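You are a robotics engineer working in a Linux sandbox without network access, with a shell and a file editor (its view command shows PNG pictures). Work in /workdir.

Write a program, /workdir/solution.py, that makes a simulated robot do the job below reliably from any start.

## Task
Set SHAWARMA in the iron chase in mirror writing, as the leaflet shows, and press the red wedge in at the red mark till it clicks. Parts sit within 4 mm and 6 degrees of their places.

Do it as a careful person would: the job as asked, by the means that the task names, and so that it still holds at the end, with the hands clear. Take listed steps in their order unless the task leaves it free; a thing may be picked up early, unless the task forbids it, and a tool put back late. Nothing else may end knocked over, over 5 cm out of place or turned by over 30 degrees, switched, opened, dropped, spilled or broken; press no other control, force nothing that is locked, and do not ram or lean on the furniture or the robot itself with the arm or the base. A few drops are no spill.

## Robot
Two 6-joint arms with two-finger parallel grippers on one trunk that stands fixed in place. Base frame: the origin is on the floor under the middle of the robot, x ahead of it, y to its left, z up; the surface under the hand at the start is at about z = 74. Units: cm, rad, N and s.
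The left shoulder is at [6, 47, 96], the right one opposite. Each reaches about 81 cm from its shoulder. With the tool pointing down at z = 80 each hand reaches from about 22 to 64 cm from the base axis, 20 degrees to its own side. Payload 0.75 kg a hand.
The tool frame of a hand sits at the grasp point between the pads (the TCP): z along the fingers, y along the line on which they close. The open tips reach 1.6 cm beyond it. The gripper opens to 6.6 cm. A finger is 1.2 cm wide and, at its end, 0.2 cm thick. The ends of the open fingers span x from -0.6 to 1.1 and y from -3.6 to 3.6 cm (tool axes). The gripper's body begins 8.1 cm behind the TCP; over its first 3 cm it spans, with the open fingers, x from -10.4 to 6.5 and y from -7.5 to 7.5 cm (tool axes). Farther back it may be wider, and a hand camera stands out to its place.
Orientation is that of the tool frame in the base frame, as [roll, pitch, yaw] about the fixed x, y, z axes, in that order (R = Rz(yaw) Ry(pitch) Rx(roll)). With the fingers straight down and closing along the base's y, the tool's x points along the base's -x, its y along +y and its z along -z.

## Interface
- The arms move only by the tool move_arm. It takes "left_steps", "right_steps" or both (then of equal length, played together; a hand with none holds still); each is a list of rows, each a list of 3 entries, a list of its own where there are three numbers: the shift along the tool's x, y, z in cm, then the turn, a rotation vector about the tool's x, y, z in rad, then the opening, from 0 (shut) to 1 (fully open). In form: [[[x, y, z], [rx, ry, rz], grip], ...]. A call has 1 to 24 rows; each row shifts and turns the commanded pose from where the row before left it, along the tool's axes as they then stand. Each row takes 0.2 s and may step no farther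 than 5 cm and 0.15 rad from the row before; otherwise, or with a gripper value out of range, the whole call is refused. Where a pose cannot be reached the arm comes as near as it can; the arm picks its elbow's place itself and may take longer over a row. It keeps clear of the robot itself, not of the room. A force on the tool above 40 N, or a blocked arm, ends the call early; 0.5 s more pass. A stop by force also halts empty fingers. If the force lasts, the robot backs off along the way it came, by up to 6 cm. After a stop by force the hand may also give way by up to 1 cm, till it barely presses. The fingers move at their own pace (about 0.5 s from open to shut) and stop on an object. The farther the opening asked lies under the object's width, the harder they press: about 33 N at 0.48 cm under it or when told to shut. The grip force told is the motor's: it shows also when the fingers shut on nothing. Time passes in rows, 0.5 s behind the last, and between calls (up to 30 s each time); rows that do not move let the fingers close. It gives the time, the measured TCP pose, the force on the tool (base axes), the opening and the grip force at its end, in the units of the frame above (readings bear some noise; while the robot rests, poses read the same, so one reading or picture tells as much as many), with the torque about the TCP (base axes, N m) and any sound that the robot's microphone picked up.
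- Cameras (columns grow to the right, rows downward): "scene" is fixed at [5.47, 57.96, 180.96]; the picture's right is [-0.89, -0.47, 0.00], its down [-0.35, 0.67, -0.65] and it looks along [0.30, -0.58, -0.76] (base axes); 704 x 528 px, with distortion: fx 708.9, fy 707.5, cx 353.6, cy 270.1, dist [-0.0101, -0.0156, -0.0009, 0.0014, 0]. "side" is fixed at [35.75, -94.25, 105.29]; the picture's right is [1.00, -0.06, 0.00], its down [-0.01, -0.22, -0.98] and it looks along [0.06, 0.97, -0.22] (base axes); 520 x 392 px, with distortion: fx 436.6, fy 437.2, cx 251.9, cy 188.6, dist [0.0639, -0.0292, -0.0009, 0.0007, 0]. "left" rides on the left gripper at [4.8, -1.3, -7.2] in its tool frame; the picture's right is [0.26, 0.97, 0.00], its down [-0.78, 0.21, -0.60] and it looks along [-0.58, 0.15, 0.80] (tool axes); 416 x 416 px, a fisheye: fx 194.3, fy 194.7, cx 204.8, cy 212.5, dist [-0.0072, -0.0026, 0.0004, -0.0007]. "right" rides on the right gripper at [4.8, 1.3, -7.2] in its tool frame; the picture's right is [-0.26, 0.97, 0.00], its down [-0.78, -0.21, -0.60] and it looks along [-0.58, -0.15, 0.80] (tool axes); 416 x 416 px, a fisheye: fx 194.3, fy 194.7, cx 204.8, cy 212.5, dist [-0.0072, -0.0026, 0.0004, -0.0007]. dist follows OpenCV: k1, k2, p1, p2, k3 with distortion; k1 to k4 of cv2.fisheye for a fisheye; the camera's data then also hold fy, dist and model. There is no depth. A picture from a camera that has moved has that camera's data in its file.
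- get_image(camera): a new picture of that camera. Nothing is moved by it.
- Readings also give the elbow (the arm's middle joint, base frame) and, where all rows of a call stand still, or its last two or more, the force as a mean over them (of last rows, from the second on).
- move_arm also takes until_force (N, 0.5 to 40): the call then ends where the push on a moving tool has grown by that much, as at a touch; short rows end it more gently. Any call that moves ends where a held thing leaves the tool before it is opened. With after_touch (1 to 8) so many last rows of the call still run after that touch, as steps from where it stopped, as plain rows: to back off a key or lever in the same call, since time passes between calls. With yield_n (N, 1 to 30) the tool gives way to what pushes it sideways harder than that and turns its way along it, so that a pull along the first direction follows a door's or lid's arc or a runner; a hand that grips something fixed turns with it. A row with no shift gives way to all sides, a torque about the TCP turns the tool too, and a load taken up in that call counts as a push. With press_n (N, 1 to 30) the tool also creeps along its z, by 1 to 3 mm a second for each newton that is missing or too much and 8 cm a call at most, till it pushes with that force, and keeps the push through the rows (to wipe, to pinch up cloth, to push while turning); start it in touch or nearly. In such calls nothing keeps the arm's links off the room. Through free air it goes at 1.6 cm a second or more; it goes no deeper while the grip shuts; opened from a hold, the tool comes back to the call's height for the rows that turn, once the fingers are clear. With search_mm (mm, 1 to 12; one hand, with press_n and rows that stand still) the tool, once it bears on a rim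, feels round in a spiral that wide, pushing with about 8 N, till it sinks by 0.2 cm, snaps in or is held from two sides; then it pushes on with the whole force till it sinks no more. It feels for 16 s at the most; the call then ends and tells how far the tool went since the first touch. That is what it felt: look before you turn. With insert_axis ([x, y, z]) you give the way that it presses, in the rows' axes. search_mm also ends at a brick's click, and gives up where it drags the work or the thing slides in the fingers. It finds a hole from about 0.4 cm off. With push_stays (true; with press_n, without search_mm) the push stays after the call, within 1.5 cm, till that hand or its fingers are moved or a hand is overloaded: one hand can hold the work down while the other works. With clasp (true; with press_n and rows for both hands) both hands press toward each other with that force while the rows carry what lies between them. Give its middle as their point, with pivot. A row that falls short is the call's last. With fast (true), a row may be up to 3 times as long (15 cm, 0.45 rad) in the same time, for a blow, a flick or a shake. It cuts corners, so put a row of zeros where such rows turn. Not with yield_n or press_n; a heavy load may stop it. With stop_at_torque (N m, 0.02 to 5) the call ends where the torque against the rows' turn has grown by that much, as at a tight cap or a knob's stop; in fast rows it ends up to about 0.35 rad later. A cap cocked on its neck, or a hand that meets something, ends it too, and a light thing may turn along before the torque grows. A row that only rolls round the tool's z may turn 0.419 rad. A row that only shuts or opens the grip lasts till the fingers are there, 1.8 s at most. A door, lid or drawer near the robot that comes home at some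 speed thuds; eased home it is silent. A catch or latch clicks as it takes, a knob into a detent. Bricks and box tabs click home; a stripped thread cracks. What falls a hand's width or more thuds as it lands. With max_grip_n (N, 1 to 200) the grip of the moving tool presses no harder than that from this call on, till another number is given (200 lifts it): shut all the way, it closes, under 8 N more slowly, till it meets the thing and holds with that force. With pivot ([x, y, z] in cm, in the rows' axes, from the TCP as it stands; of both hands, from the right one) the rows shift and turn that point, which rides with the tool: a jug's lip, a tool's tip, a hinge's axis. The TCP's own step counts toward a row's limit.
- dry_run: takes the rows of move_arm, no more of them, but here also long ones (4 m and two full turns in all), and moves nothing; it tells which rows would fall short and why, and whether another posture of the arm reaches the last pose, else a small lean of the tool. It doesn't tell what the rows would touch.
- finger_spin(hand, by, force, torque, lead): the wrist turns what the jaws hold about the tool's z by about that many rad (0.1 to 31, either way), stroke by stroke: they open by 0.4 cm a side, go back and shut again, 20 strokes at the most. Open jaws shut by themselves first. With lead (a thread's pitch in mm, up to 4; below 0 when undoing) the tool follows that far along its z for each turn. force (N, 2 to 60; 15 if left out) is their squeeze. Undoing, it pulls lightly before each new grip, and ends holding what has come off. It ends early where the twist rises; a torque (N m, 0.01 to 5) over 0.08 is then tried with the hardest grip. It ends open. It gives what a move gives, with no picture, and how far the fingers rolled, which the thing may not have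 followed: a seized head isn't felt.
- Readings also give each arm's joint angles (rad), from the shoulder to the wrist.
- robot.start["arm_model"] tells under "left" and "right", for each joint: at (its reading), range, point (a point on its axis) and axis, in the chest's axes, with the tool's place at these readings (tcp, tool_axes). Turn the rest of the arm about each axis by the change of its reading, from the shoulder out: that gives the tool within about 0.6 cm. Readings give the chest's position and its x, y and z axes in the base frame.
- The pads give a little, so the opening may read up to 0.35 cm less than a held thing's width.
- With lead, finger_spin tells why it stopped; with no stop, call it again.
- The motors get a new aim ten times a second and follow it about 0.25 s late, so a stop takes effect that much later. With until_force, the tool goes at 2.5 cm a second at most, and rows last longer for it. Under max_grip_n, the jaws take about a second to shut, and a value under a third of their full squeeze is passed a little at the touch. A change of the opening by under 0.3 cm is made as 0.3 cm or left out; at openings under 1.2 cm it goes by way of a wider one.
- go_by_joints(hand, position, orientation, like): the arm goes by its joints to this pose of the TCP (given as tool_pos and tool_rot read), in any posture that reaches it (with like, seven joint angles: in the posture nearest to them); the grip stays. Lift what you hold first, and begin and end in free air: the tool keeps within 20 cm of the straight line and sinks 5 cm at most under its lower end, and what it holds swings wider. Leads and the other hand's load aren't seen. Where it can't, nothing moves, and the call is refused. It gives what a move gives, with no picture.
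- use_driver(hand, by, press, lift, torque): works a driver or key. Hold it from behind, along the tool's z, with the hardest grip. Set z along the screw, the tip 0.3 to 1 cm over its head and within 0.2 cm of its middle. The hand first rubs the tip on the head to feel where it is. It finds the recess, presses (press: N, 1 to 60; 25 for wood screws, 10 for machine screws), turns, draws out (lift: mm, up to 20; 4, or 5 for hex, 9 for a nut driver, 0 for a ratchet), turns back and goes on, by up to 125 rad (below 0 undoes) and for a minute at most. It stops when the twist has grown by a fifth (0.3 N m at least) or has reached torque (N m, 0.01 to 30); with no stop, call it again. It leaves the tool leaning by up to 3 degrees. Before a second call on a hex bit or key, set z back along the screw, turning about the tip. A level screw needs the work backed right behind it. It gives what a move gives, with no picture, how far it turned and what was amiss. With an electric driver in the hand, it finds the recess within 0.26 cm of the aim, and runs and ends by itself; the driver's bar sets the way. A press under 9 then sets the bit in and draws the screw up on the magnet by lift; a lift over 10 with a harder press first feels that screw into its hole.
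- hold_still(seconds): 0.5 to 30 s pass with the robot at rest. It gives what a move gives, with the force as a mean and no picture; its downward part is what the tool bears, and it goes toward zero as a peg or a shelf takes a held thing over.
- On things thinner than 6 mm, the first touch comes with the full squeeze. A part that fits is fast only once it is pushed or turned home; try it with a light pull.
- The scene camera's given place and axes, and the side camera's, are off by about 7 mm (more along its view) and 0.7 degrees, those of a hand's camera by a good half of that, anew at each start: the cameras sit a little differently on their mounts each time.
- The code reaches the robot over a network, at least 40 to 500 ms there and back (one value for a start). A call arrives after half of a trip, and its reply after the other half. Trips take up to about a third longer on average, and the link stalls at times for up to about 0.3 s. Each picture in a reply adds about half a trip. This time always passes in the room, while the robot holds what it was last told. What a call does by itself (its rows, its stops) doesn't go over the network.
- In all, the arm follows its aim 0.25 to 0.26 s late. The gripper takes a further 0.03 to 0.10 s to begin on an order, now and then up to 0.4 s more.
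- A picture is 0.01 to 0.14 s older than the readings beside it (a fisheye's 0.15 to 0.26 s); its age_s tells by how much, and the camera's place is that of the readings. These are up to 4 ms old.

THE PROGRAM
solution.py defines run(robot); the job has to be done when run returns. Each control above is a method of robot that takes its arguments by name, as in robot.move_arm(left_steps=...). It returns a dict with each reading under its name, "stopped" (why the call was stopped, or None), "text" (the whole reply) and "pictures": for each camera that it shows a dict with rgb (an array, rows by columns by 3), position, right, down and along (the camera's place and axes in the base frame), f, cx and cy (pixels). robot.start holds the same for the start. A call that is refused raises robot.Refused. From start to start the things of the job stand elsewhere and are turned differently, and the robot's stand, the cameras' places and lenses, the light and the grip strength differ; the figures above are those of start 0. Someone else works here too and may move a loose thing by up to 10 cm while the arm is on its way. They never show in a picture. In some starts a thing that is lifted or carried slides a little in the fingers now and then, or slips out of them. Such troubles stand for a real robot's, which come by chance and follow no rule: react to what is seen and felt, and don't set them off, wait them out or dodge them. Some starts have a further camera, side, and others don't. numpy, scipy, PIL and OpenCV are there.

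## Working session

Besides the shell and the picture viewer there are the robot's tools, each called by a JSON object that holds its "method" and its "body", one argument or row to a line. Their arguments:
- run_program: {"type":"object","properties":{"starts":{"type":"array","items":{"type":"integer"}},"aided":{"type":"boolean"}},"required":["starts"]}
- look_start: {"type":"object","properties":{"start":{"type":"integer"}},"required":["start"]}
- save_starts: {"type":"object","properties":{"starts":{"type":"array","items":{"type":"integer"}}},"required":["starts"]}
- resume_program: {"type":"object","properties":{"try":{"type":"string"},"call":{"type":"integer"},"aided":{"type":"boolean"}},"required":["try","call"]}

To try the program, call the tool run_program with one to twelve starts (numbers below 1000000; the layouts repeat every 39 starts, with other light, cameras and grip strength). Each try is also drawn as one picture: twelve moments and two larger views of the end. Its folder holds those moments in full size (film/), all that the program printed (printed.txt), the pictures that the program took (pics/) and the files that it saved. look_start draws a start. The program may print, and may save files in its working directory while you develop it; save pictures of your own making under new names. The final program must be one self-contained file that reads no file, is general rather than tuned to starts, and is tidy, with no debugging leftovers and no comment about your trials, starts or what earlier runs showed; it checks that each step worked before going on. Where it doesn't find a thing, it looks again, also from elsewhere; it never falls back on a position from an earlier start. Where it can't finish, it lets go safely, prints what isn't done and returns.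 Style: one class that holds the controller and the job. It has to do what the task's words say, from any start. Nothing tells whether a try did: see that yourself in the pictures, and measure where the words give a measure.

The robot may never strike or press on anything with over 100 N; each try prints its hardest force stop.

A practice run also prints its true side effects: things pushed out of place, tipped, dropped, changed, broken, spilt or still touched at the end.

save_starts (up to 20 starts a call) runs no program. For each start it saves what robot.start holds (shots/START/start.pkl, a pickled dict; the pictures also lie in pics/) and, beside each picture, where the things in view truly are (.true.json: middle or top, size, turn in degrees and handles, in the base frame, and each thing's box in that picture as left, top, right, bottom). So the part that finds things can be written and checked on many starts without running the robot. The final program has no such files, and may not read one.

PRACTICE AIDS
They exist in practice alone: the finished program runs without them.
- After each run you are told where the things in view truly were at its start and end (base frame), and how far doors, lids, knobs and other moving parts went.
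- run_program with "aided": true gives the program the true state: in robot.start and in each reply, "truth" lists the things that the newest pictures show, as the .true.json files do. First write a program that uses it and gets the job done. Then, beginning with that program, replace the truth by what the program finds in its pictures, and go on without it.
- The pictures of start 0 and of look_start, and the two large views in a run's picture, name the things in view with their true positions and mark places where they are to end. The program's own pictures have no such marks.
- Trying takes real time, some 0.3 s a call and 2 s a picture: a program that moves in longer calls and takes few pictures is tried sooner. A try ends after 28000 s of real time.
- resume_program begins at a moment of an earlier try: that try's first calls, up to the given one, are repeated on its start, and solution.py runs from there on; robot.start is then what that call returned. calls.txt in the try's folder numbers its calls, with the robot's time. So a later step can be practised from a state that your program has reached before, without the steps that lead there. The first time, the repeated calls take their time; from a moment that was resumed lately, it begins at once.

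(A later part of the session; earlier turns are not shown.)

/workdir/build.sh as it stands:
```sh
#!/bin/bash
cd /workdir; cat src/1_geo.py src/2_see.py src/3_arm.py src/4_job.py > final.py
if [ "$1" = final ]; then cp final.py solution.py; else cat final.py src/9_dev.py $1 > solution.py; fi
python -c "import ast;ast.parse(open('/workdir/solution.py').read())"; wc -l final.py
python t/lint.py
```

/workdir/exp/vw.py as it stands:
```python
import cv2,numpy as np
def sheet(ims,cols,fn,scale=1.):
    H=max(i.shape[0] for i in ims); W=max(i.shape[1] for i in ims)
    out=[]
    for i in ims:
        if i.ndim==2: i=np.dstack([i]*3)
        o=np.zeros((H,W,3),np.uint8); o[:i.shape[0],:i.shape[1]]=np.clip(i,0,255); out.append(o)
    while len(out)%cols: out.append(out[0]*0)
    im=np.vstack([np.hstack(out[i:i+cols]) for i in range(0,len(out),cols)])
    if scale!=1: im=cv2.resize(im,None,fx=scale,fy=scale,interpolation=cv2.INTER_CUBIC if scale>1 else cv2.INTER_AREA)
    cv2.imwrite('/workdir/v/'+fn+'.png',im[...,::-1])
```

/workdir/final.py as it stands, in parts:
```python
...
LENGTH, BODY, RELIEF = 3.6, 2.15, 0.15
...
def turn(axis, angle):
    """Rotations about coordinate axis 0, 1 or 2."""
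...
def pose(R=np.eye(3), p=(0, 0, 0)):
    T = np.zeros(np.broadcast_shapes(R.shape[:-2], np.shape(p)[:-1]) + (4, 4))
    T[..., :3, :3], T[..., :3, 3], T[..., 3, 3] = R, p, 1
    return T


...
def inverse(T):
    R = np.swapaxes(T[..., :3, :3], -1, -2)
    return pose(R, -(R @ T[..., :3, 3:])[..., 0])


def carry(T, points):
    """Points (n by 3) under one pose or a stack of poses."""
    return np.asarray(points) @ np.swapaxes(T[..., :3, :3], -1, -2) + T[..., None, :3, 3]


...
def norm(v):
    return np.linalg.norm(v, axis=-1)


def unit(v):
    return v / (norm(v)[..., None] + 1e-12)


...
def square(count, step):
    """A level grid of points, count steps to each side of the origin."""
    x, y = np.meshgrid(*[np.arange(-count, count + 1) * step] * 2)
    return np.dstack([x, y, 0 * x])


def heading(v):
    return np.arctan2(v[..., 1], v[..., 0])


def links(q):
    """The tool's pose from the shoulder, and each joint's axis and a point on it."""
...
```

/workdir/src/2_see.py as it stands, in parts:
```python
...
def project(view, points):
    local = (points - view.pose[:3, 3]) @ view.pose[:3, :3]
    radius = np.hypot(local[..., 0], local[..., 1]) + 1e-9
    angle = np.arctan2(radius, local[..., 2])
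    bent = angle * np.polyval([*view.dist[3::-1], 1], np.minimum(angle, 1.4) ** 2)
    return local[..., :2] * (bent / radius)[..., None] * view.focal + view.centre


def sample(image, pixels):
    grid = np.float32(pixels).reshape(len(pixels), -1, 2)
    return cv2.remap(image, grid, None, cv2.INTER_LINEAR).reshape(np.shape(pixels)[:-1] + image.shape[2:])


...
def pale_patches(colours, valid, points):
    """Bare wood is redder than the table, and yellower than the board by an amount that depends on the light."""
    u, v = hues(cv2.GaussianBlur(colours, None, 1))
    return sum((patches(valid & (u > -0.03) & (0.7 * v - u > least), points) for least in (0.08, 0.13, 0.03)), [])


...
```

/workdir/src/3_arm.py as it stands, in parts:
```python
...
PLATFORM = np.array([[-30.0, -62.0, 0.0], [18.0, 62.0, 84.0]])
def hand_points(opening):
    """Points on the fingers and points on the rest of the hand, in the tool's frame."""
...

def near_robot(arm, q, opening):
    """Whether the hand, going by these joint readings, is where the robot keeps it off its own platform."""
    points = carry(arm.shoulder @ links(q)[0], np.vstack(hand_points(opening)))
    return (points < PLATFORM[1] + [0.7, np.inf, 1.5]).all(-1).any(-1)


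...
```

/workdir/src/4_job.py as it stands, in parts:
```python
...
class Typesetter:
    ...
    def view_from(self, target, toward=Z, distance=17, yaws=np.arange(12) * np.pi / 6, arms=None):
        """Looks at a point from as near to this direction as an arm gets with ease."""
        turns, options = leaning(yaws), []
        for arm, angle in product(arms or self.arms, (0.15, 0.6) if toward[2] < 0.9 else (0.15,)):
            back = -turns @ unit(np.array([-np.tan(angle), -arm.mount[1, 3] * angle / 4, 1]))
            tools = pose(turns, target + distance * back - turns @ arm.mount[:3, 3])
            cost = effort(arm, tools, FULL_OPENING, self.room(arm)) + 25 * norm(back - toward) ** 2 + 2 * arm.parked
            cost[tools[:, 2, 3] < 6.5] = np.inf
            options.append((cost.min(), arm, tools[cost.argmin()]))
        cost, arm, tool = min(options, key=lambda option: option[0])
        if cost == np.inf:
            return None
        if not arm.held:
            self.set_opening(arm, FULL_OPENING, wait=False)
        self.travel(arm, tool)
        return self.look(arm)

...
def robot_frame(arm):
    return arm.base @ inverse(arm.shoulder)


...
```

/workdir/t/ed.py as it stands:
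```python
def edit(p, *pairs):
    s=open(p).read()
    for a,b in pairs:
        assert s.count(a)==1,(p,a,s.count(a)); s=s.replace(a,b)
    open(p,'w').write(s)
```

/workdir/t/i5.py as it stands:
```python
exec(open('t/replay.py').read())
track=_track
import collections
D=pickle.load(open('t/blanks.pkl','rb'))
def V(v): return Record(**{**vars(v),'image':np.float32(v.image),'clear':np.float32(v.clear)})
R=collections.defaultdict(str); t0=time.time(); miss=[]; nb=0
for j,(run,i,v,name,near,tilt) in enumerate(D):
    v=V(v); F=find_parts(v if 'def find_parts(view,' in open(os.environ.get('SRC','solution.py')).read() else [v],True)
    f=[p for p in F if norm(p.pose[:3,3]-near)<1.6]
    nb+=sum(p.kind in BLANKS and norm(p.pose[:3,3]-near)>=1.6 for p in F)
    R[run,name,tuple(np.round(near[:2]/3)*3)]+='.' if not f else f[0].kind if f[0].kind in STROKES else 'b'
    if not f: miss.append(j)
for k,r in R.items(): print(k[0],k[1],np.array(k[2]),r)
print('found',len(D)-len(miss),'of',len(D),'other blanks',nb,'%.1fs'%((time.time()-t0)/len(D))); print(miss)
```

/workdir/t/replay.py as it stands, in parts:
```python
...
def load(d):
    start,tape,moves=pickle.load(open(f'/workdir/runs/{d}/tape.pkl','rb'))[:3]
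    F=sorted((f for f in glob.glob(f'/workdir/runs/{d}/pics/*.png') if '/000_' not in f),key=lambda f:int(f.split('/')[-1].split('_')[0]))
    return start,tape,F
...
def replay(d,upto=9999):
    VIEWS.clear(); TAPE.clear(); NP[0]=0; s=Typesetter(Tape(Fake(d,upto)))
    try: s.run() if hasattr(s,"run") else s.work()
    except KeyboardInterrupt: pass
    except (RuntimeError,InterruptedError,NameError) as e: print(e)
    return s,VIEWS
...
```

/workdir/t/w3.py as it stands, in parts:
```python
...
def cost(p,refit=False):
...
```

View /workdir/v/s.png

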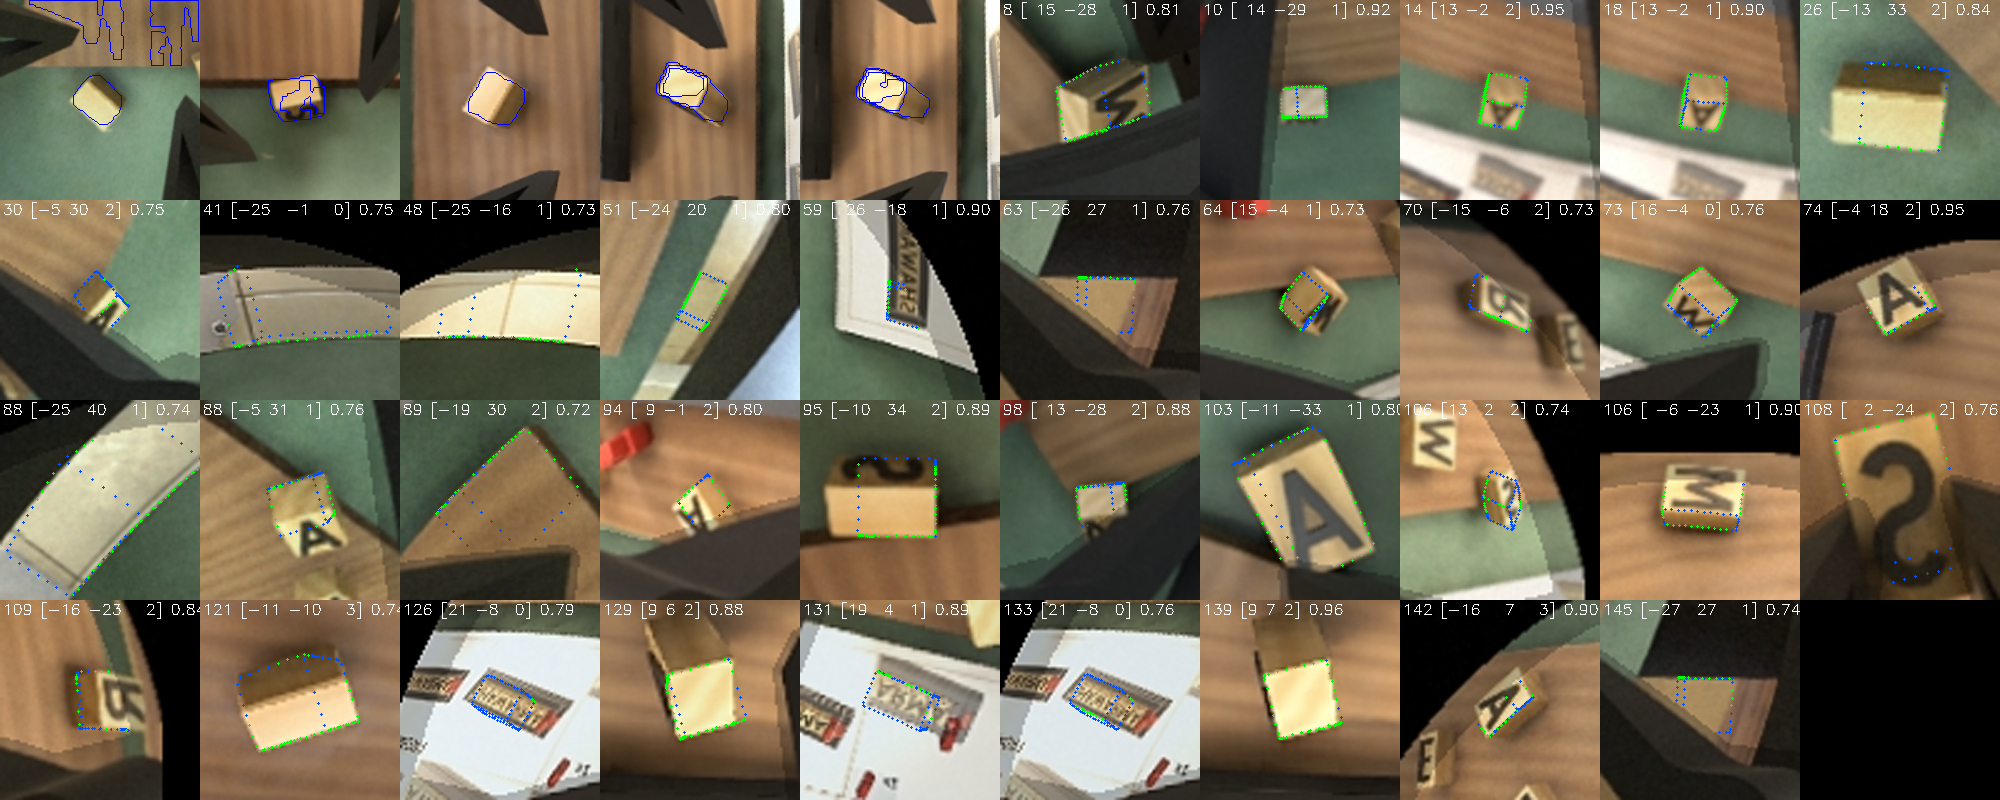

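```bash
cd /workdir && python - <<'E'
exec(open('t/ed.py').read())
edit('src/2_see.py',("for least in (0.08, 0.13, 0.03)), [])","for least in (-0.02, 0.03, 0.08, 0.13)), [])"))
edit('src/3_arm.py',
('''def near_robot(arm, q, opening):
    """Whether the hand, going by these joint readings, is where the robot keeps it off its own platform."""
    points = carry(arm.shoulder @ links(q)[0], np.vstack(hand_points(opening)))
    return (points < PLATFORM[1] + [0.7, np.inf, 1.5]).all(-1).any(-1)
''','''def at_platform(T, points):
    """Whether any of the points, carried into the robot's frame, is at the robot's own platform."""
    return (carry(T, points) < PLATFORM[1] + [0.7, np.inf, 1.5]).all(-1).any(-1)


def near_robot(arm, q, opening):
    """Whether the robot, going by these joint readings, would keep its hand off its platform."""
    return at_platform(arm.shoulder @ links(q)[0], np.vstack(hand_points(opening)))
'''))
edit('src/4_job.py',
('''            cost[tools[:, 2, 3] < 6.5] = np.inf
''','''            sight_lines = np.linspace(target, target + distance * back, 10, axis=1)
            cost[(tools[:, 2, 3] < 6.5) | at_platform(inverse(robot_frame(arm)), sight_lines)] = np.inf
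'''))
E
./build.sh; cp /tmp/b.txt /tmp/base.txt; (timeout 550 python t/i5.py > /tmp/a.txt & timeout 550 python t/b3.py > /tmp/b.txt 2>&1; wait); cat /tmp/a.txt; cat > t/cmp3.py <<'E'
import re,numpy as np
A=open('/tmp/base.txt').read().split('\n');B=open('/tmp/b.txt').read().split('\n')
def P(l):
    r=l.split('->')[1]; m=re.search(r'([\w ]+)@\[([^]]*)\] yaw(\S+) t(\d+) s(\S+)/(\S+)',r)
    return m and (m[1].strip(),np.array(m[2].split(),float),float(m[4]),float(m[5]))
for a,b in zip(A,B):
    if not a: continue
    p,q=P(a),P(b)
    if bool(p)!=bool(q) or p and (p[0]!=q[0] or np.linalg.norm(p[1]-q[1])>.12 or abs(p[2]-q[2])>3): print(a);print('      NEW',b.split('->')[1])
E
python t/cmp3.py
```

```text
1390 final.py
015_start26 letter a block [ 18. -12.] bbbbbbbbb
015_start26 letter a block [ -9. -15.] bbAbbbAbbbbAb
015_start27 letter s block [-15.  33.] bb.Sb
015_start27 letter r block [ -3. -36.] bbbRbb
015_start27 letter s block [-9.  6.] bbbSb
015_start27 letter r block [-12.  -9.] bbbbbbbbbbbbbbbbbbbbbb
015_start37 letter s block [-12.  33.] bSbb
016_start2 letter a block [  3. -33.] bbAbb
016_start36 letter h block [  3. -36.] bbbb
016_start6 letter a block [ 3. 33.] bbbbAb
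018_start27 letter s block [-15.  33.] bbbbSb
018_start27 letter r block [ -3. -36.] bbbRb
018_start27 letter s block [-9.  6.] bSb
018_start8 letter s block [-12.  33.] bbbbb
019_start26 letter a block [ 18. -12.] bbbbb
019_start26 letter a block [ -9. -27.] Abb
019_start28 letter a block [ -3. -33.] bbbbbbbAb
019_start29 letter s block [15. 12.] bbbb
019_start29 letter s block [-12.  -9.] bSb
019_start29 letter s block [-6. -0.] Sb
019_start3 letter a block [9. 6.] bbbbbbbbbbbbbAbbbb
019_start37 letter s block [-12.  33.] bbSb
found 145 of 146 other blanks 41 1.3s
[26]
019_start3 67 2 A@[9.4  8.61 1.32] yaw18 t22 s0.86/0.41 NF -> None 0.3s
      NEW  middling block@[10.41  7.26  1.86] yaw-159 t90 s0.89/0.80 0.80 1.3s
```

{"method": "run_program", "body": {
  "starts": [1,7,11,13,16,17,18],
  "aided": true
}}

```text
start 1: the program ran to its end; ended at 680 s after 277 calls; force stops 0; side effects: none; picture: runs/020_start1/film.png
truly, at the start (base frame, cm): letter s block middle [33.8, 24.3, 76.3], turned 166.0 degrees; letter h block middle [29.5, 17.3, 76.3], turned 147.0 degrees; letter a block middle [47.5, -20.9, 76.3], turned -30.0 degrees; letter w block middle [32.8, -22.8, 76.3], turned 92.0 degrees; letter a block middle [43.3, 13.0, 76.3], turned -97.0 degrees; letter r block middle [60.1, -16.3, 76.3], turned 73.0 degrees; letter m block middle [55.4, -23.9, 76.3], turned -87.0 degrees; letter a block middle [52.8, 17.6, 76.3], turned 30.0 degrees; red wedge middle [53.5, -29.0, 77.1], turned -90.0 degrees; letter e block middle [35.5, -3.0, 76.3], turned -85.0 degrees; iron chase middle [48.5, -3.0, 76.3], turned -90.0 degrees; type kit board middle [45.5, -3.0, 74.6], turned -90.0 degrees; letter n block middle [53.0, 23.0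, 76.3], turned -97.0 degrees
truly, at the end (base frame, cm): letter s block middle [48.5, -13.4, 77.5], turned 90.0 degrees; letter h block middle [48.5, -11.2, 77.5], turned -90.0 degrees; letter a block middle [48.5, -8.7, 77.5], turned -90.0 degrees; letter w block middle [48.5, -5.7, 77.5], turned -90.0 degrees; letter a block middle [48.5, -2.7, 77.5], turned -90.0 degrees; letter r block middle [48.5, -0.3, 77.5], turned -90.0 degrees; letter m block middle [48.5, 2.3, 77.5], turned -90.0 degrees; letter a block middle [48.6, 5.1, 77.5], turned -90.0 degrees; red wedge middle [48.5, 7.5, 78.3], turned -90.0 degrees; blue tape gun middle [44.9, 57.9, 76.9], turned 10.0 degrees; letter n block middle [53.0, 23.0, 76.3], turned -97.0 degrees; address label middle [63.0, 71.5, 81.5], turned -90.0 degrees; order carton right bottom flap middle [34.5, 86.0, 74.4], turned to -0.0 degrees (shut 90.0, open 0.0)
truly, parts that move: order carton right bottom flap turns from 90 (shut) to 0 (open) degrees: -0 at the start, -0 to -0 on the way, -0 at the end
While setting the W: the W is not where it was
SHAWARMA is set and the wedge has clicked home.

start 7: the program ran to its end; ended at 521 s after 232 calls; force stops 0; side effects: none; picture: runs/020_start7/film.png
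truly, at the start (base frame, cm): letter s block middle [56.3, 7.7, 76.3], turned 46.0 degrees; letter h block middle [26.4, 18.9, 76.3], turned 88.0 degrees; letter a block middle [39.4, -19.7, 76.3], turned -42.0 degrees; letter w block middle [26.2, 3.0, 76.3], turned -48.0 degrees; letter a block middle [39.4, 30.0, 75.1], turned -175.0 degrees; letter r block middle [54.9, -12.6, 76.3], turned 149.0 degrees; letter m block middle [54.3, -31.8, 76.3], turned -144.0 degrees; letter a block middle [30.7, 25.2, 76.3], turned -144.0 degrees; red wedge middle [57.1, -19.6, 77.1], turned -97.0 degrees; letter e block middle [30.5, -3.0, 76.3], turned -85.0 degrees; iron chase middle [43.5, -3.0, 76.3], turned -90.0 degrees; type kit board middle [40.5, -3.0, 74.6], turned -90.0 degrees; letter n block middle [48.0, 23.0, 76.3], turned -97.0 degrees; type leaflet middle [72.4, -5.3, 87.3], turned -93.0 degrees
truly, at the end (base frame, cm): letter s block middle [43.6, -13.4, 77.5], turned 90.0 degrees; letter h block middle [43.6, -11.2, 77.5], turned 90.0 degrees; letter a block middle [43.6, -8.7, 77.5], turned -90.0 degrees; letter w block middle [43.5, -5.7, 77.5], turned -90.0 degrees; letter a block middle [43.5, 5.1, 77.5], turned -90.0 degrees; letter r block middle [43.5, -0.3, 77.5], turned -90.0 degrees; letter m block middle [43.6, 2.3, 77.5], turned -90.0 degrees; letter a block middle [43.5, -2.7, 77.5], turned -90.0 degrees; red wedge middle [43.5, 7.5, 78.3], turned -89.0 degrees; blue tape gun middle [39.9, 57.9, 76.9], turned 10.0 degrees; address label middle [58.0, 71.5, 81.5], turned -90.0 degrees; letter n block middle [48.0, 23.0, 76.3], turned -97.0 degrees; label feeder middle [60.6, 71.5, 77.7], turned -90.0 degrees; order carton right bottom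 flap middle [29.5, 86.0, 74.4], turned to -0.0 degrees (shut 90.0, open 0.0); order carton right wall middle [38.0, 86.0, 74.4], turned to 2.0 degrees (shut 90.0, open 0.0)
truly, parts that move: order carton right bottom flap turns from 90 (shut) to 0 (open) degrees: -0 at the start, -0 to -0 on the way, -0 at the end; order carton right wall turns from 90 (shut) to 0 (open) degrees: 2 at the start, 2 to 2 on the way, 2 at the end
SHAWARMA is set and the wedge has clicked home.

start 11: the program ran to its end; ended at 639 s after 284 calls; force stops 0; side effects: none; picture: runs/020_start11/film.png
truly, at the start (base frame, cm): letter s block middle [28.8, 30.2, 76.3], turned 19.0 degrees; letter h block middle [37.0, 26.8, 76.3], turned 90.0 degrees; letter a block middle [50.9, 3.5, 76.3], turned 117.0 degrees; letter w block middle [56.7, -5.0, 76.3], turned 172.0 degrees; letter a block middle [32.9, -3.7, 76.3], turned 97.0 degrees; letter r block middle [40.2, -15.5, 76.3], turned -142.0 degrees; letter m block middle [35.3, -22.2, 76.3], turned -161.0 degrees; letter a block middle [42.9, 31.8, 76.3], turned -2.0 degrees; red wedge middle [52.2, -19.2, 77.1], turned 46.0 degrees; letter e block middle [30.5, 7.0, 76.3], turned -85.0 degrees; iron chase middle [43.5, 7.0, 76.3], turned -90.0 degrees; type kit board middle [40.5, 7.0, 74.6], turned -90.0 degrees; letter n block middle [48.0, 33.0, 76.3], turned -97.0 degrees
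truly, at the end (base frame, cm): letter s block middle [43.6, -3.4, 77.5], turned 90.0 degrees; letter h block middle [43.5, -1.2, 77.5], turned -90.0 degrees; letter a block middle [43.5, 1.3, 77.5], turned -90.0 degrees; letter w block middle [43.6, 4.3, 77.5], turned -90.0 degrees; letter a block middle [43.6, 7.3, 77.5], turned -90.0 degrees; letter r block middle [43.6, 9.7, 77.5], turned -90.0 degrees; letter m block middle [43.5, 12.3, 77.5], turned -90.0 degrees; letter a block middle [43.6, 15.1, 77.5], turned -90.0 degrees; red wedge middle [43.5, 17.5, 78.3], turned -90.0 degrees; blue tape gun middle [39.9, 67.9, 76.9], turned 10.0 degrees; letter n block middle [48.0, 33.0, 76.3], turned -97.0 degrees
While setting the S: the S is not where it was
SHAWARMA is set and the wedge has clicked home.

start 13: the program ran to its end; ended at 587 s after 255 calls; force stops 0; side effects: none; picture: runs/020_start13/film.png
truly, at the start (base frame, cm): letter s block middle [31.6, 14.2, 76.3], turned 92.0 degrees; letter h block middle [52.6, -8.4, 76.3], turned -60.0 degrees; letter a block middle [35.2, -26.8, 76.3], turned 165.0 degrees; letter w block middle [34.0, 22.9, 76.3], turned 6.0 degrees; letter a block middle [32.7, 29.3, 76.3], turned -169.0 degrees; letter r block middle [36.8, -8.2, 76.3], turned -16.0 degrees; letter m block middle [50.4, -28.9, 76.3], turned 156.0 degrees; letter a block middle [55.8, 10.5, 76.3], turned -161.0 degrees; red wedge middle [51.4, -0.2, 77.1], turned 56.0 degrees; letter e block middle [30.5, 2.0, 76.3], turned -85.0 degrees; iron chase middle [43.5, 2.0, 76.3], turned -90.0 degrees; type kit board middle [40.5, 2.0, 74.6], turned -90.0 degrees; letter n block middle [48.0, 28.0, 76.3], turned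 -97.0 degrees
truly, at the end (base frame, cm): letter s block middle [43.5, -8.4, 77.5], turned 90.0 degrees; letter h block middle [43.5, -6.2, 77.5], turned 90.0 degrees; letter a block middle [43.5, 2.3, 77.5], turned -90.0 degrees; letter w block middle [43.5, -0.7, 77.5], turned -90.0 degrees; letter a block middle [43.6, 10.1, 77.5], turned -90.0 degrees; letter r block middle [43.5, 4.7, 77.5], turned -90.0 degrees; letter m block middle [43.5, 7.3, 77.5], turned -90.0 degrees; letter a block middle [43.5, -3.7, 77.5], turned -90.0 degrees; red wedge middle [43.5, 12.5, 78.3], turned -90.0 degrees; blue tape gun middle [39.9, 62.9, 76.9], turned 10.0 degrees; letter n block middle [48.0, 28.0, 76.3], turned -97.0 degrees; address label middle [58.0, 76.5, 81.5], turned -90.0 degrees; label feeder middle [60.6, 76.5, 77.7], turned -90.0 degrees
SHAWARMA is set and the wedge has clicked home.

start 16: the program ran to its end; ended at 796 s after 317 calls; force stops 0; side effects: none; picture: runs/020_start16/film.png
truly, at the start (base frame, cm): letter s block middle [39.7, 12.5, 76.3], turned -105.0 degrees; letter h block middle [36.0, -23.9, 76.3], turned 49.0 degrees; letter a block middle [55.2, -26.3, 75.1], turned -159.0 degrees; letter w block middle [58.8, 14.0, 76.3], turned 82.0 degrees; letter a block middle [59.7, -6.0, 76.3], turned 90.0 degrees; letter r block middle [51.0, -13.1, 76.3], turned -158.0 degrees; letter m block middle [45.1, -25.8, 75.1], turned 96.0 degrees; letter a block middle [35.5, -9.0, 76.3], turned -33.0 degrees; red wedge middle [57.2, -21.3, 77.1], turned -70.0 degrees; letter e block middle [35.5, 7.0, 76.3], turned -85.0 degrees; type kit board middle [45.5, 7.0, 74.6], turned -90.0 degrees; iron chase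 middle [48.5, 7.0, 76.3], turned -90.0 degrees; letter n block middle [53.0, 33.0, 76.3], turned -97.0 degrees
truly, at the end (base frame, cm): letter s block middle [48.5, -3.4, 77.5], turned -90.0 degrees; letter h block middle [48.5, -1.2, 77.5], turned -90.0 degrees; letter a block middle [48.6, 15.1, 77.5], turned -90.0 degrees; letter w block middle [48.5, 4.3, 77.5], turned -90.0 degrees; letter a block middle [48.5, 1.3, 77.5], turned -90.0 degrees; letter r block middle [48.6, 9.7, 77.5], turned -90.0 degrees; letter m block middle [48.6, 12.3, 77.5], turned -90.0 degrees; letter a block middle [48.6, 7.3, 77.5], turned -90.0 degrees; red wedge middle [48.5, 17.5, 78.3], turned -90.0 degrees; blue tape gun middle [44.9, 67.9, 76.9], turned 10.0 degrees; letter n block middle [53.0, 33.0, 76.3], turned -97.0 degrees
SHAWARMA is set and the wedge has clicked home.

start 17: the program ran to its end; ended at 564 s after 258 calls; force stops 0; side effects: none; picture: runs/020_start17/film.png
truly, at the start (base frame, cm): letter s block middle [46.9, 14.0, 76.3], turned 119.0 degrees; letter h block middle [48.9, 7.7, 76.3], turned -26.0 degrees; letter a block middle [38.0, -23.1, 76.3], turned 33.0 degrees; letter w block middle [24.7, 18.3, 76.3], turned -43.0 degrees; letter a block middle [30.7, 5.7, 76.3], turned -158.0 degrees; letter r block middle [22.4, -12.7, 76.3], turned 117.0 degrees; letter m block middle [51.4, -31.8, 76.3], turned 71.0 degrees; letter a block middle [30.2, 27.6, 76.3], turned -168.0 degrees; red wedge middle [46.8, -21.1, 77.1], turned 134.0 degrees; iron chase middle [38.5, -3.0, 76.3], turned -90.0 degrees; letter e block middle [25.5, -3.0, 76.3], turned -85.0 degrees; type kit board middle [35.5, -3.0, 74.6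], turned -90.0 degrees; letter n block middle [43.0, 23.0, 76.3], turned -97.0 degrees; type leaflet middle [70.2, -7.7, 87.3], turned -94.0 degrees
truly, at the end (base frame, cm): letter s block middle [38.6, -13.4, 77.5], turned -90.0 degrees; letter h block middle [38.5, -11.2, 77.5], turned -90.0 degrees; letter a block middle [38.5, -8.7, 77.5], turned -90.0 degrees; letter w block middle [38.5, -5.7, 77.5], turned -90.0 degrees; letter a block middle [38.5, -2.7, 77.5], turned -90.0 degrees; letter r block middle [38.5, -0.3, 77.5], turned -90.0 degrees; letter m block middle [38.5, 2.3, 77.5], turned -90.0 degrees; letter a block middle [38.5, 5.2, 77.5], turned -90.0 degrees; red wedge middle [38.5, 7.5, 78.3], turned 90.0 degrees; blue tape gun middle [34.9, 57.9, 76.9], turned 10.0 degrees; address label middle [53.0, 71.5, 81.5], turned -90.0 degrees; letter n block middle [43.0, 23.0, 76.3], turned -97.0 degrees; label feeder middle [55.6, 71.5, 77.7], turned -90.0 degrees; order carton right wall middle [33.0, 86.0, 74.4], turned to 2.0 degrees (shut 90.0, open 0.0); order carton right top flap middle [41.5, 86.0, 74.4], turned to -0.0 degrees (shut 90.0, open 0.0)
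truly, parts that move: order carton right wall turns from 90 (shut) to 0 (open) degrees: 2 at the start, 2 to 2 on the way, 2 at the end; order carton right bottom flap turns from 90 (shut) to 0 (open) degrees: -0 at the start, -0 to -0 on the way, -0 at the end; order carton right top flap turns from 90 (shut) to 0 (open) degrees: -0 at the start, -0 to -0 on the way, -0 at the end
SHAWARMA is set and the wedge has clicked home.

start 18: the program ran to its end; ended at 630 s after 269 calls; force stops 0; side effects: none; picture: runs/020_start18/film.png
truly, at the start (base frame, cm): letter s block middle [52.5, 28.7, 76.3], turned -92.0 degrees; letter h block middle [50.8, 14.3, 76.3], turned -111.0 degrees; letter a block middle [30.1, 0.9, 76.3], turned 39.0 degrees; letter w block middle [56.9, 15.0, 76.3], turned 162.0 degrees; letter a block middle [52.6, 21.8, 76.3], turned 3.0 degrees; letter r block middle [56.9, 6.2, 76.3], turned 106.0 degrees; letter m block middle [24.7, -16.5, 76.3], turned 154.0 degrees; letter a block middle [28.2, 32.7, 76.3], turned -179.0 degrees; red wedge middle [53.0, -23.8, 77.1], turned -50.0 degrees; letter e block middle [30.5, 7.0, 76.3], turned -85.0 degrees; iron chase middle [43.5, 7.0, 76.3], turned -90.0 degrees; type kit board middle [40.5, 7.0, 74.6], turned -90.0 degrees; letter n block middle [48.0, 33.0, 76.3], turned -97.0 degrees
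truly, at the end (base frame, cm): letter s block middle [43.6, -3.4, 77.5], turned -90.0 degrees; letter h block middle [43.5, -1.2, 77.5], turned -90.0 degrees; letter a block middle [43.6, 1.3, 77.5], turned -90.0 degrees; letter w block middle [43.6, 4.3, 77.5], turned -90.0 degrees; letter a block middle [43.6, 7.3, 77.5], turned -90.0 degrees; letter r block middle [43.6, 9.7, 77.5], turned -90.0 degrees; letter m block middle [43.6, 12.3, 77.5], turned -90.0 degrees; letter a block middle [43.6, 15.1, 77.5], turned -90.0 degrees; red wedge middle [43.6, 17.5, 78.3], turned -89.0 degrees; blue tape gun middle [39.9, 67.9, 76.9], turned 10.0 degrees; letter n block middle [48.0, 33.0, 76.3], turned -97.0 degrees
SHAWARMA is set and the wedge has clicked home.
```

```bash
cd /workdir; for r in runs/020_*; do echo == $r; grep -E "FAIL|TEXT|REFUSED|sweep|press|END|reg (left|right) 0" $r/log.txt | cut -c1-230; done
```

```text
== runs/020_start1
[110|30]  FAIL pick the W is not where it was W@[-15.7  -19.79   1.08] yaw92 t0 s0.06/0.00 NF [(6.6, array([-0.6,  0. , -0.7]))]
[262|67] press 4 [-0.04 -0.08  0.35] [-2.22, 1.6, 4.56] [ 0.14 -0.14 -0.98] False
[263|67] press 6 [-0.06 -0.03  0.32] [-0.36, 0.28, 8.0] [ 0.14 -0.14 -0.98] False
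[264|67] press 8 [-0.13 -0.01  0.29] [-7.34, 5.55, 10.4] [ 0.14 -0.14 -0.98] False
[265|67] press 10 [-0.15 -0.01  0.27] [-8.74, 7.62, 13.32] [ 0.14 -0.14 -0.98] False
[266|67] TEXT ['heard: snap']
[266|67] press 12 [-0.07  0.04  0.19] [-4.93, 4.86, 15.43] [ 0.14 -0.14 -0.98] True
[267|67] press 12 [-0.02  0.02  0.22] None [ 0.14 -0.14 -0.98] True
[277|68] END cpu 23 real 472
== runs/020_start11
[28|10]  FAIL pick the S is not where it was S@[-14.74  23.23   1.08] yaw18 t0 s0.05/0.00 NF [(6.61, array([-3.3,  1.5, -1.3]))]
[99|28]   reg right 0 [0. 0. 0.]
[272|68] press 4 [ 0.22 -0.1   0.27] [5.78, -4.34, 8.04] [ 0.  0. -1.] False
[273|68] press 6 [ 0.2  -0.08  0.26] [6.05, -5.55, 10.2] [ 0.  0. -1.] False
[274|68] press 8 [ 0.2  -0.07  0.26] [1.84, -1.66, 12.23] [ 0.  0. -1.] False
[275|68] TEXT ['heard: snap']
[275|68] press 10 [ 0.13 -0.02  0.18] [5.81, -4.39, 12.77] [ 0.  0. -1.] True
[276|68] press 10 [0.07 0.03 0.21] None [ 0.  0. -1.] True
[284|69] END cpu 22 real 460
== runs/020_start13
[239|59] press 4 [ 0.08 -0.04  0.25] [-0.6, 0.69, 5.23] [ 0. -0. -1.] False
[240|59] press 6 [ 0.09 -0.04  0.24] [2.78, -2.09, 8.31] [ 0. -0. -1.] False
[241|59] press 8 [ 0.07 -0.03  0.23] [-2.57, 2.77, 9.97] [ 0. -0. -1.] False
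[242|59] press 10 [ 0.06 -0.05  0.22] [-3.16, 4.09, 12.04] [ 0. -0. -1.] False
[243|59] press 12 [ 0.05 -0.06  0.2 ] [-1.79, 2.83, 15.74] [ 0. -0. -1.] False
[244|59] TEXT ['heard: snap']
[244|59] press 14 [ 0.07 -0.    0.11] [-3.86, 5.44, 17.16] [ 0. -0. -1.] True
[245|59] press 14 [ 0.08 -0.    0.14] None [ 0. -0. -1.] True
[255|60] END cpu 19 real 450
== runs/020_start16
[305|75] press 4 [ 0.09 -0.09  0.24] [5.22, -3.54, 5.24] [ 0. -0. -1.] False
[306|75] press 6 [ 0.09 -0.08  0.22] [5.72, -4.07, 9.27] [ 0. -0. -1.] False
[307|75] press 8 [ 0.04 -0.05  0.2 ] [-1.45, 1.15, 9.87] [ 0. -0. -1.] False
[308|75] TEXT ['heard: snap']
[308|75] press 10 [ 0.08 -0.1   0.09] [6.92, -4.7, 14.16] [ 0. -0. -1.] True
[309|75] press 10 [-0.05 -0.01  0.15] None [ 0. -0. -1.] True
[317|76] END cpu 25 real 567
== runs/020_start17
[242|59] press 4 [ 0.01 -0.    0.27] [1.07, -1.6, 3.62] [ 0.  0. -1.] False
[243|59] press 6 [ 0.02 -0.    0.26] [-5.12, 6.5, 6.57] [ 0.  0. -1.] False
[244|59] press 8 [ 0.02 -0.01  0.24] [-4.25, 5.2, 10.19] [ 0.  0. -1.] False
[245|59] press 10 [ 0.02 -0.    0.23] [1.07, -1.38, 13.53] [ 0.  0. -1.] False
[246|59] press 12 [-0.01  0.01  0.22] [1.69, -2.52, 17.01] [ 0.  0. -1.] False
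[247|59] TEXT ['heard: snap']
[247|59] press 14 [ 0.03 -0.04  0.12] [2.29, -2.23, 19.13] [ 0.  0. -1.] True
[248|59] press 14 [ 0.02 -0.04  0.16] None [ 0.  0. -1.] True
[258|60] END cpu 20 real 438
== runs/020_start18
[144|39]   reg left 0 [0. 0. 0.]
[255|63] press 4 [ 0.07 -0.1   0.28] [-2.19, 1.87, 3.41] [ 0.  0. -1.] False
[256|63] press 6 [ 0.08 -0.09  0.27] [-5.49, 5.0, 6.07] [ 0.  0. -1.] False
[257|63] press 8 [ 0.11 -0.05  0.25] [-1.55, 1.42, 9.12] [ 0.  0. -1.] False
[258|63] press 10 [ 0.13 -0.01  0.25] [-2.64, 3.03, 11.3] [ 0.  0. -1.] False
[259|63] press 12 [0.13 0.03 0.24] [-5.34, 5.39, 14.47] [ 0.  0. -1.] False
[260|63] TEXT ['heard: snap']
[260|63] press 14 [0.12 0.06 0.16] [-1.17, 2.65, 16.48] [ 0.  0. -1.] True
[261|63] press 14 [0.11 0.04 0.16] None [ 0.  0. -1.] True
[269|64] END cpu 20 real 454
== runs/020_start7
[146|39]   reg right 0 [0. 0. 0.]
[219|55] press 4 [-0.05 -0.06  0.26] [3.68, -3.61, 6.94] [-0.  -0.1 -1. ] False
[220|55] press 6 [-0.06 -0.09  0.23] [5.7, -5.72, 10.66] [-0.  -0.1 -1. ] False
[221|55] TEXT ['heard: snap']
[221|55] press 8 [-0.11  0.03  0.15] [7.15, -6.95, 13.88] [-0.  -0.1 -1. ] True
[222|55] press 8 [-0.15  0.07  0.2 ] None [-0.  -0.1 -1. ] True
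[232|56] END cpu 19 real 400
```

View /workdir/runs/020_start16/film.png

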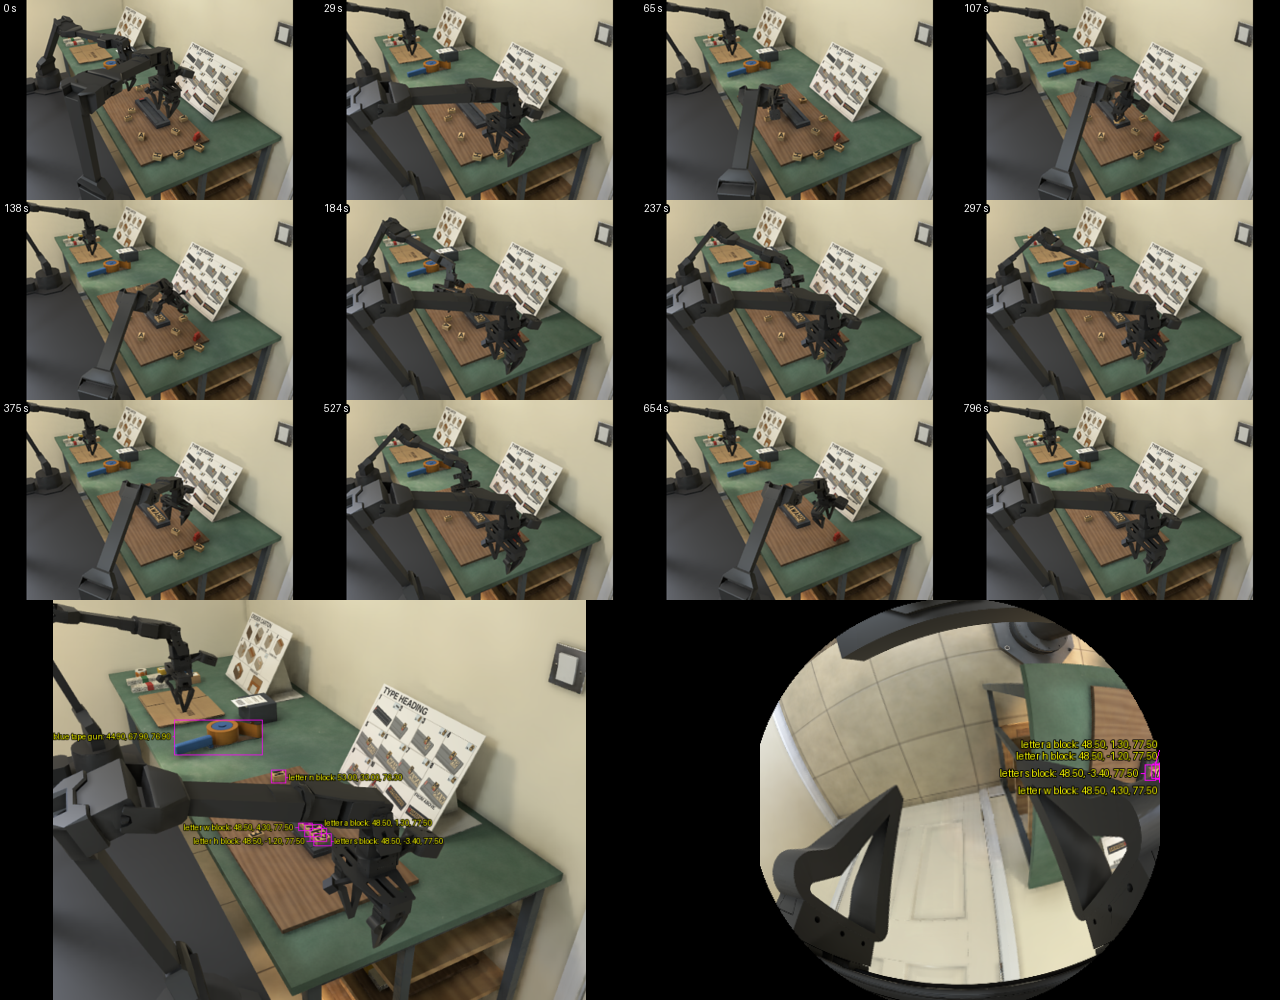

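```bash
cd /workdir && cat > t/s1.py <<'E'
exec(open('t/replay.py').read())
import collections
A=collections.defaultdict(list)
for f in sorted(glob.glob('t/close_01[689]*.pkl')):
    run=f[8:-4]; start,tape,F=load(run); ims=[x for n,x in tape if n=='get_image']
    for x in pickle.load(open(f,'rb')):
        i,v,k,T,sc=x[:5]
        if k not in 'SH' or sc<.93 or unit((inverse(T)@v.pose)[:3,3])[2]<.85: continue
        t=[t for t in ims[i].get('truth') or [] if t['name']==f'letter {k.lower()} block']
        if not t or t[0]['tilt']>10: continue
        d=np.cos(heading(T[:3,0])-np.radians(t[0]['yaw']))
        if d<0: T=T@pose(turn(2,np.pi))
        P=carry(T,(square(100,.02)+Z*(BODY/2+RELIEF)).reshape(-1,3)).reshape(201,201,3)
        im=sample(v.image,project(v,P)); A[k].append(im/im[60:140,60:140].mean()*120)
out=[]
for k,l in A.items():
    m=np.mean(l,0); print(k,len(l)); out.append(np.hstack([m,m[::-1,::-1],128+2*(m-m[::-1,::-1])]))
cv2.imwrite('v/s.png',cv2.resize(np.vstack(out).clip(0,255).astype(np.uint8),None,fx=2,fy=2)[...,::-1])
E
python t/s1.py
```

```text
S 136
H 140
```

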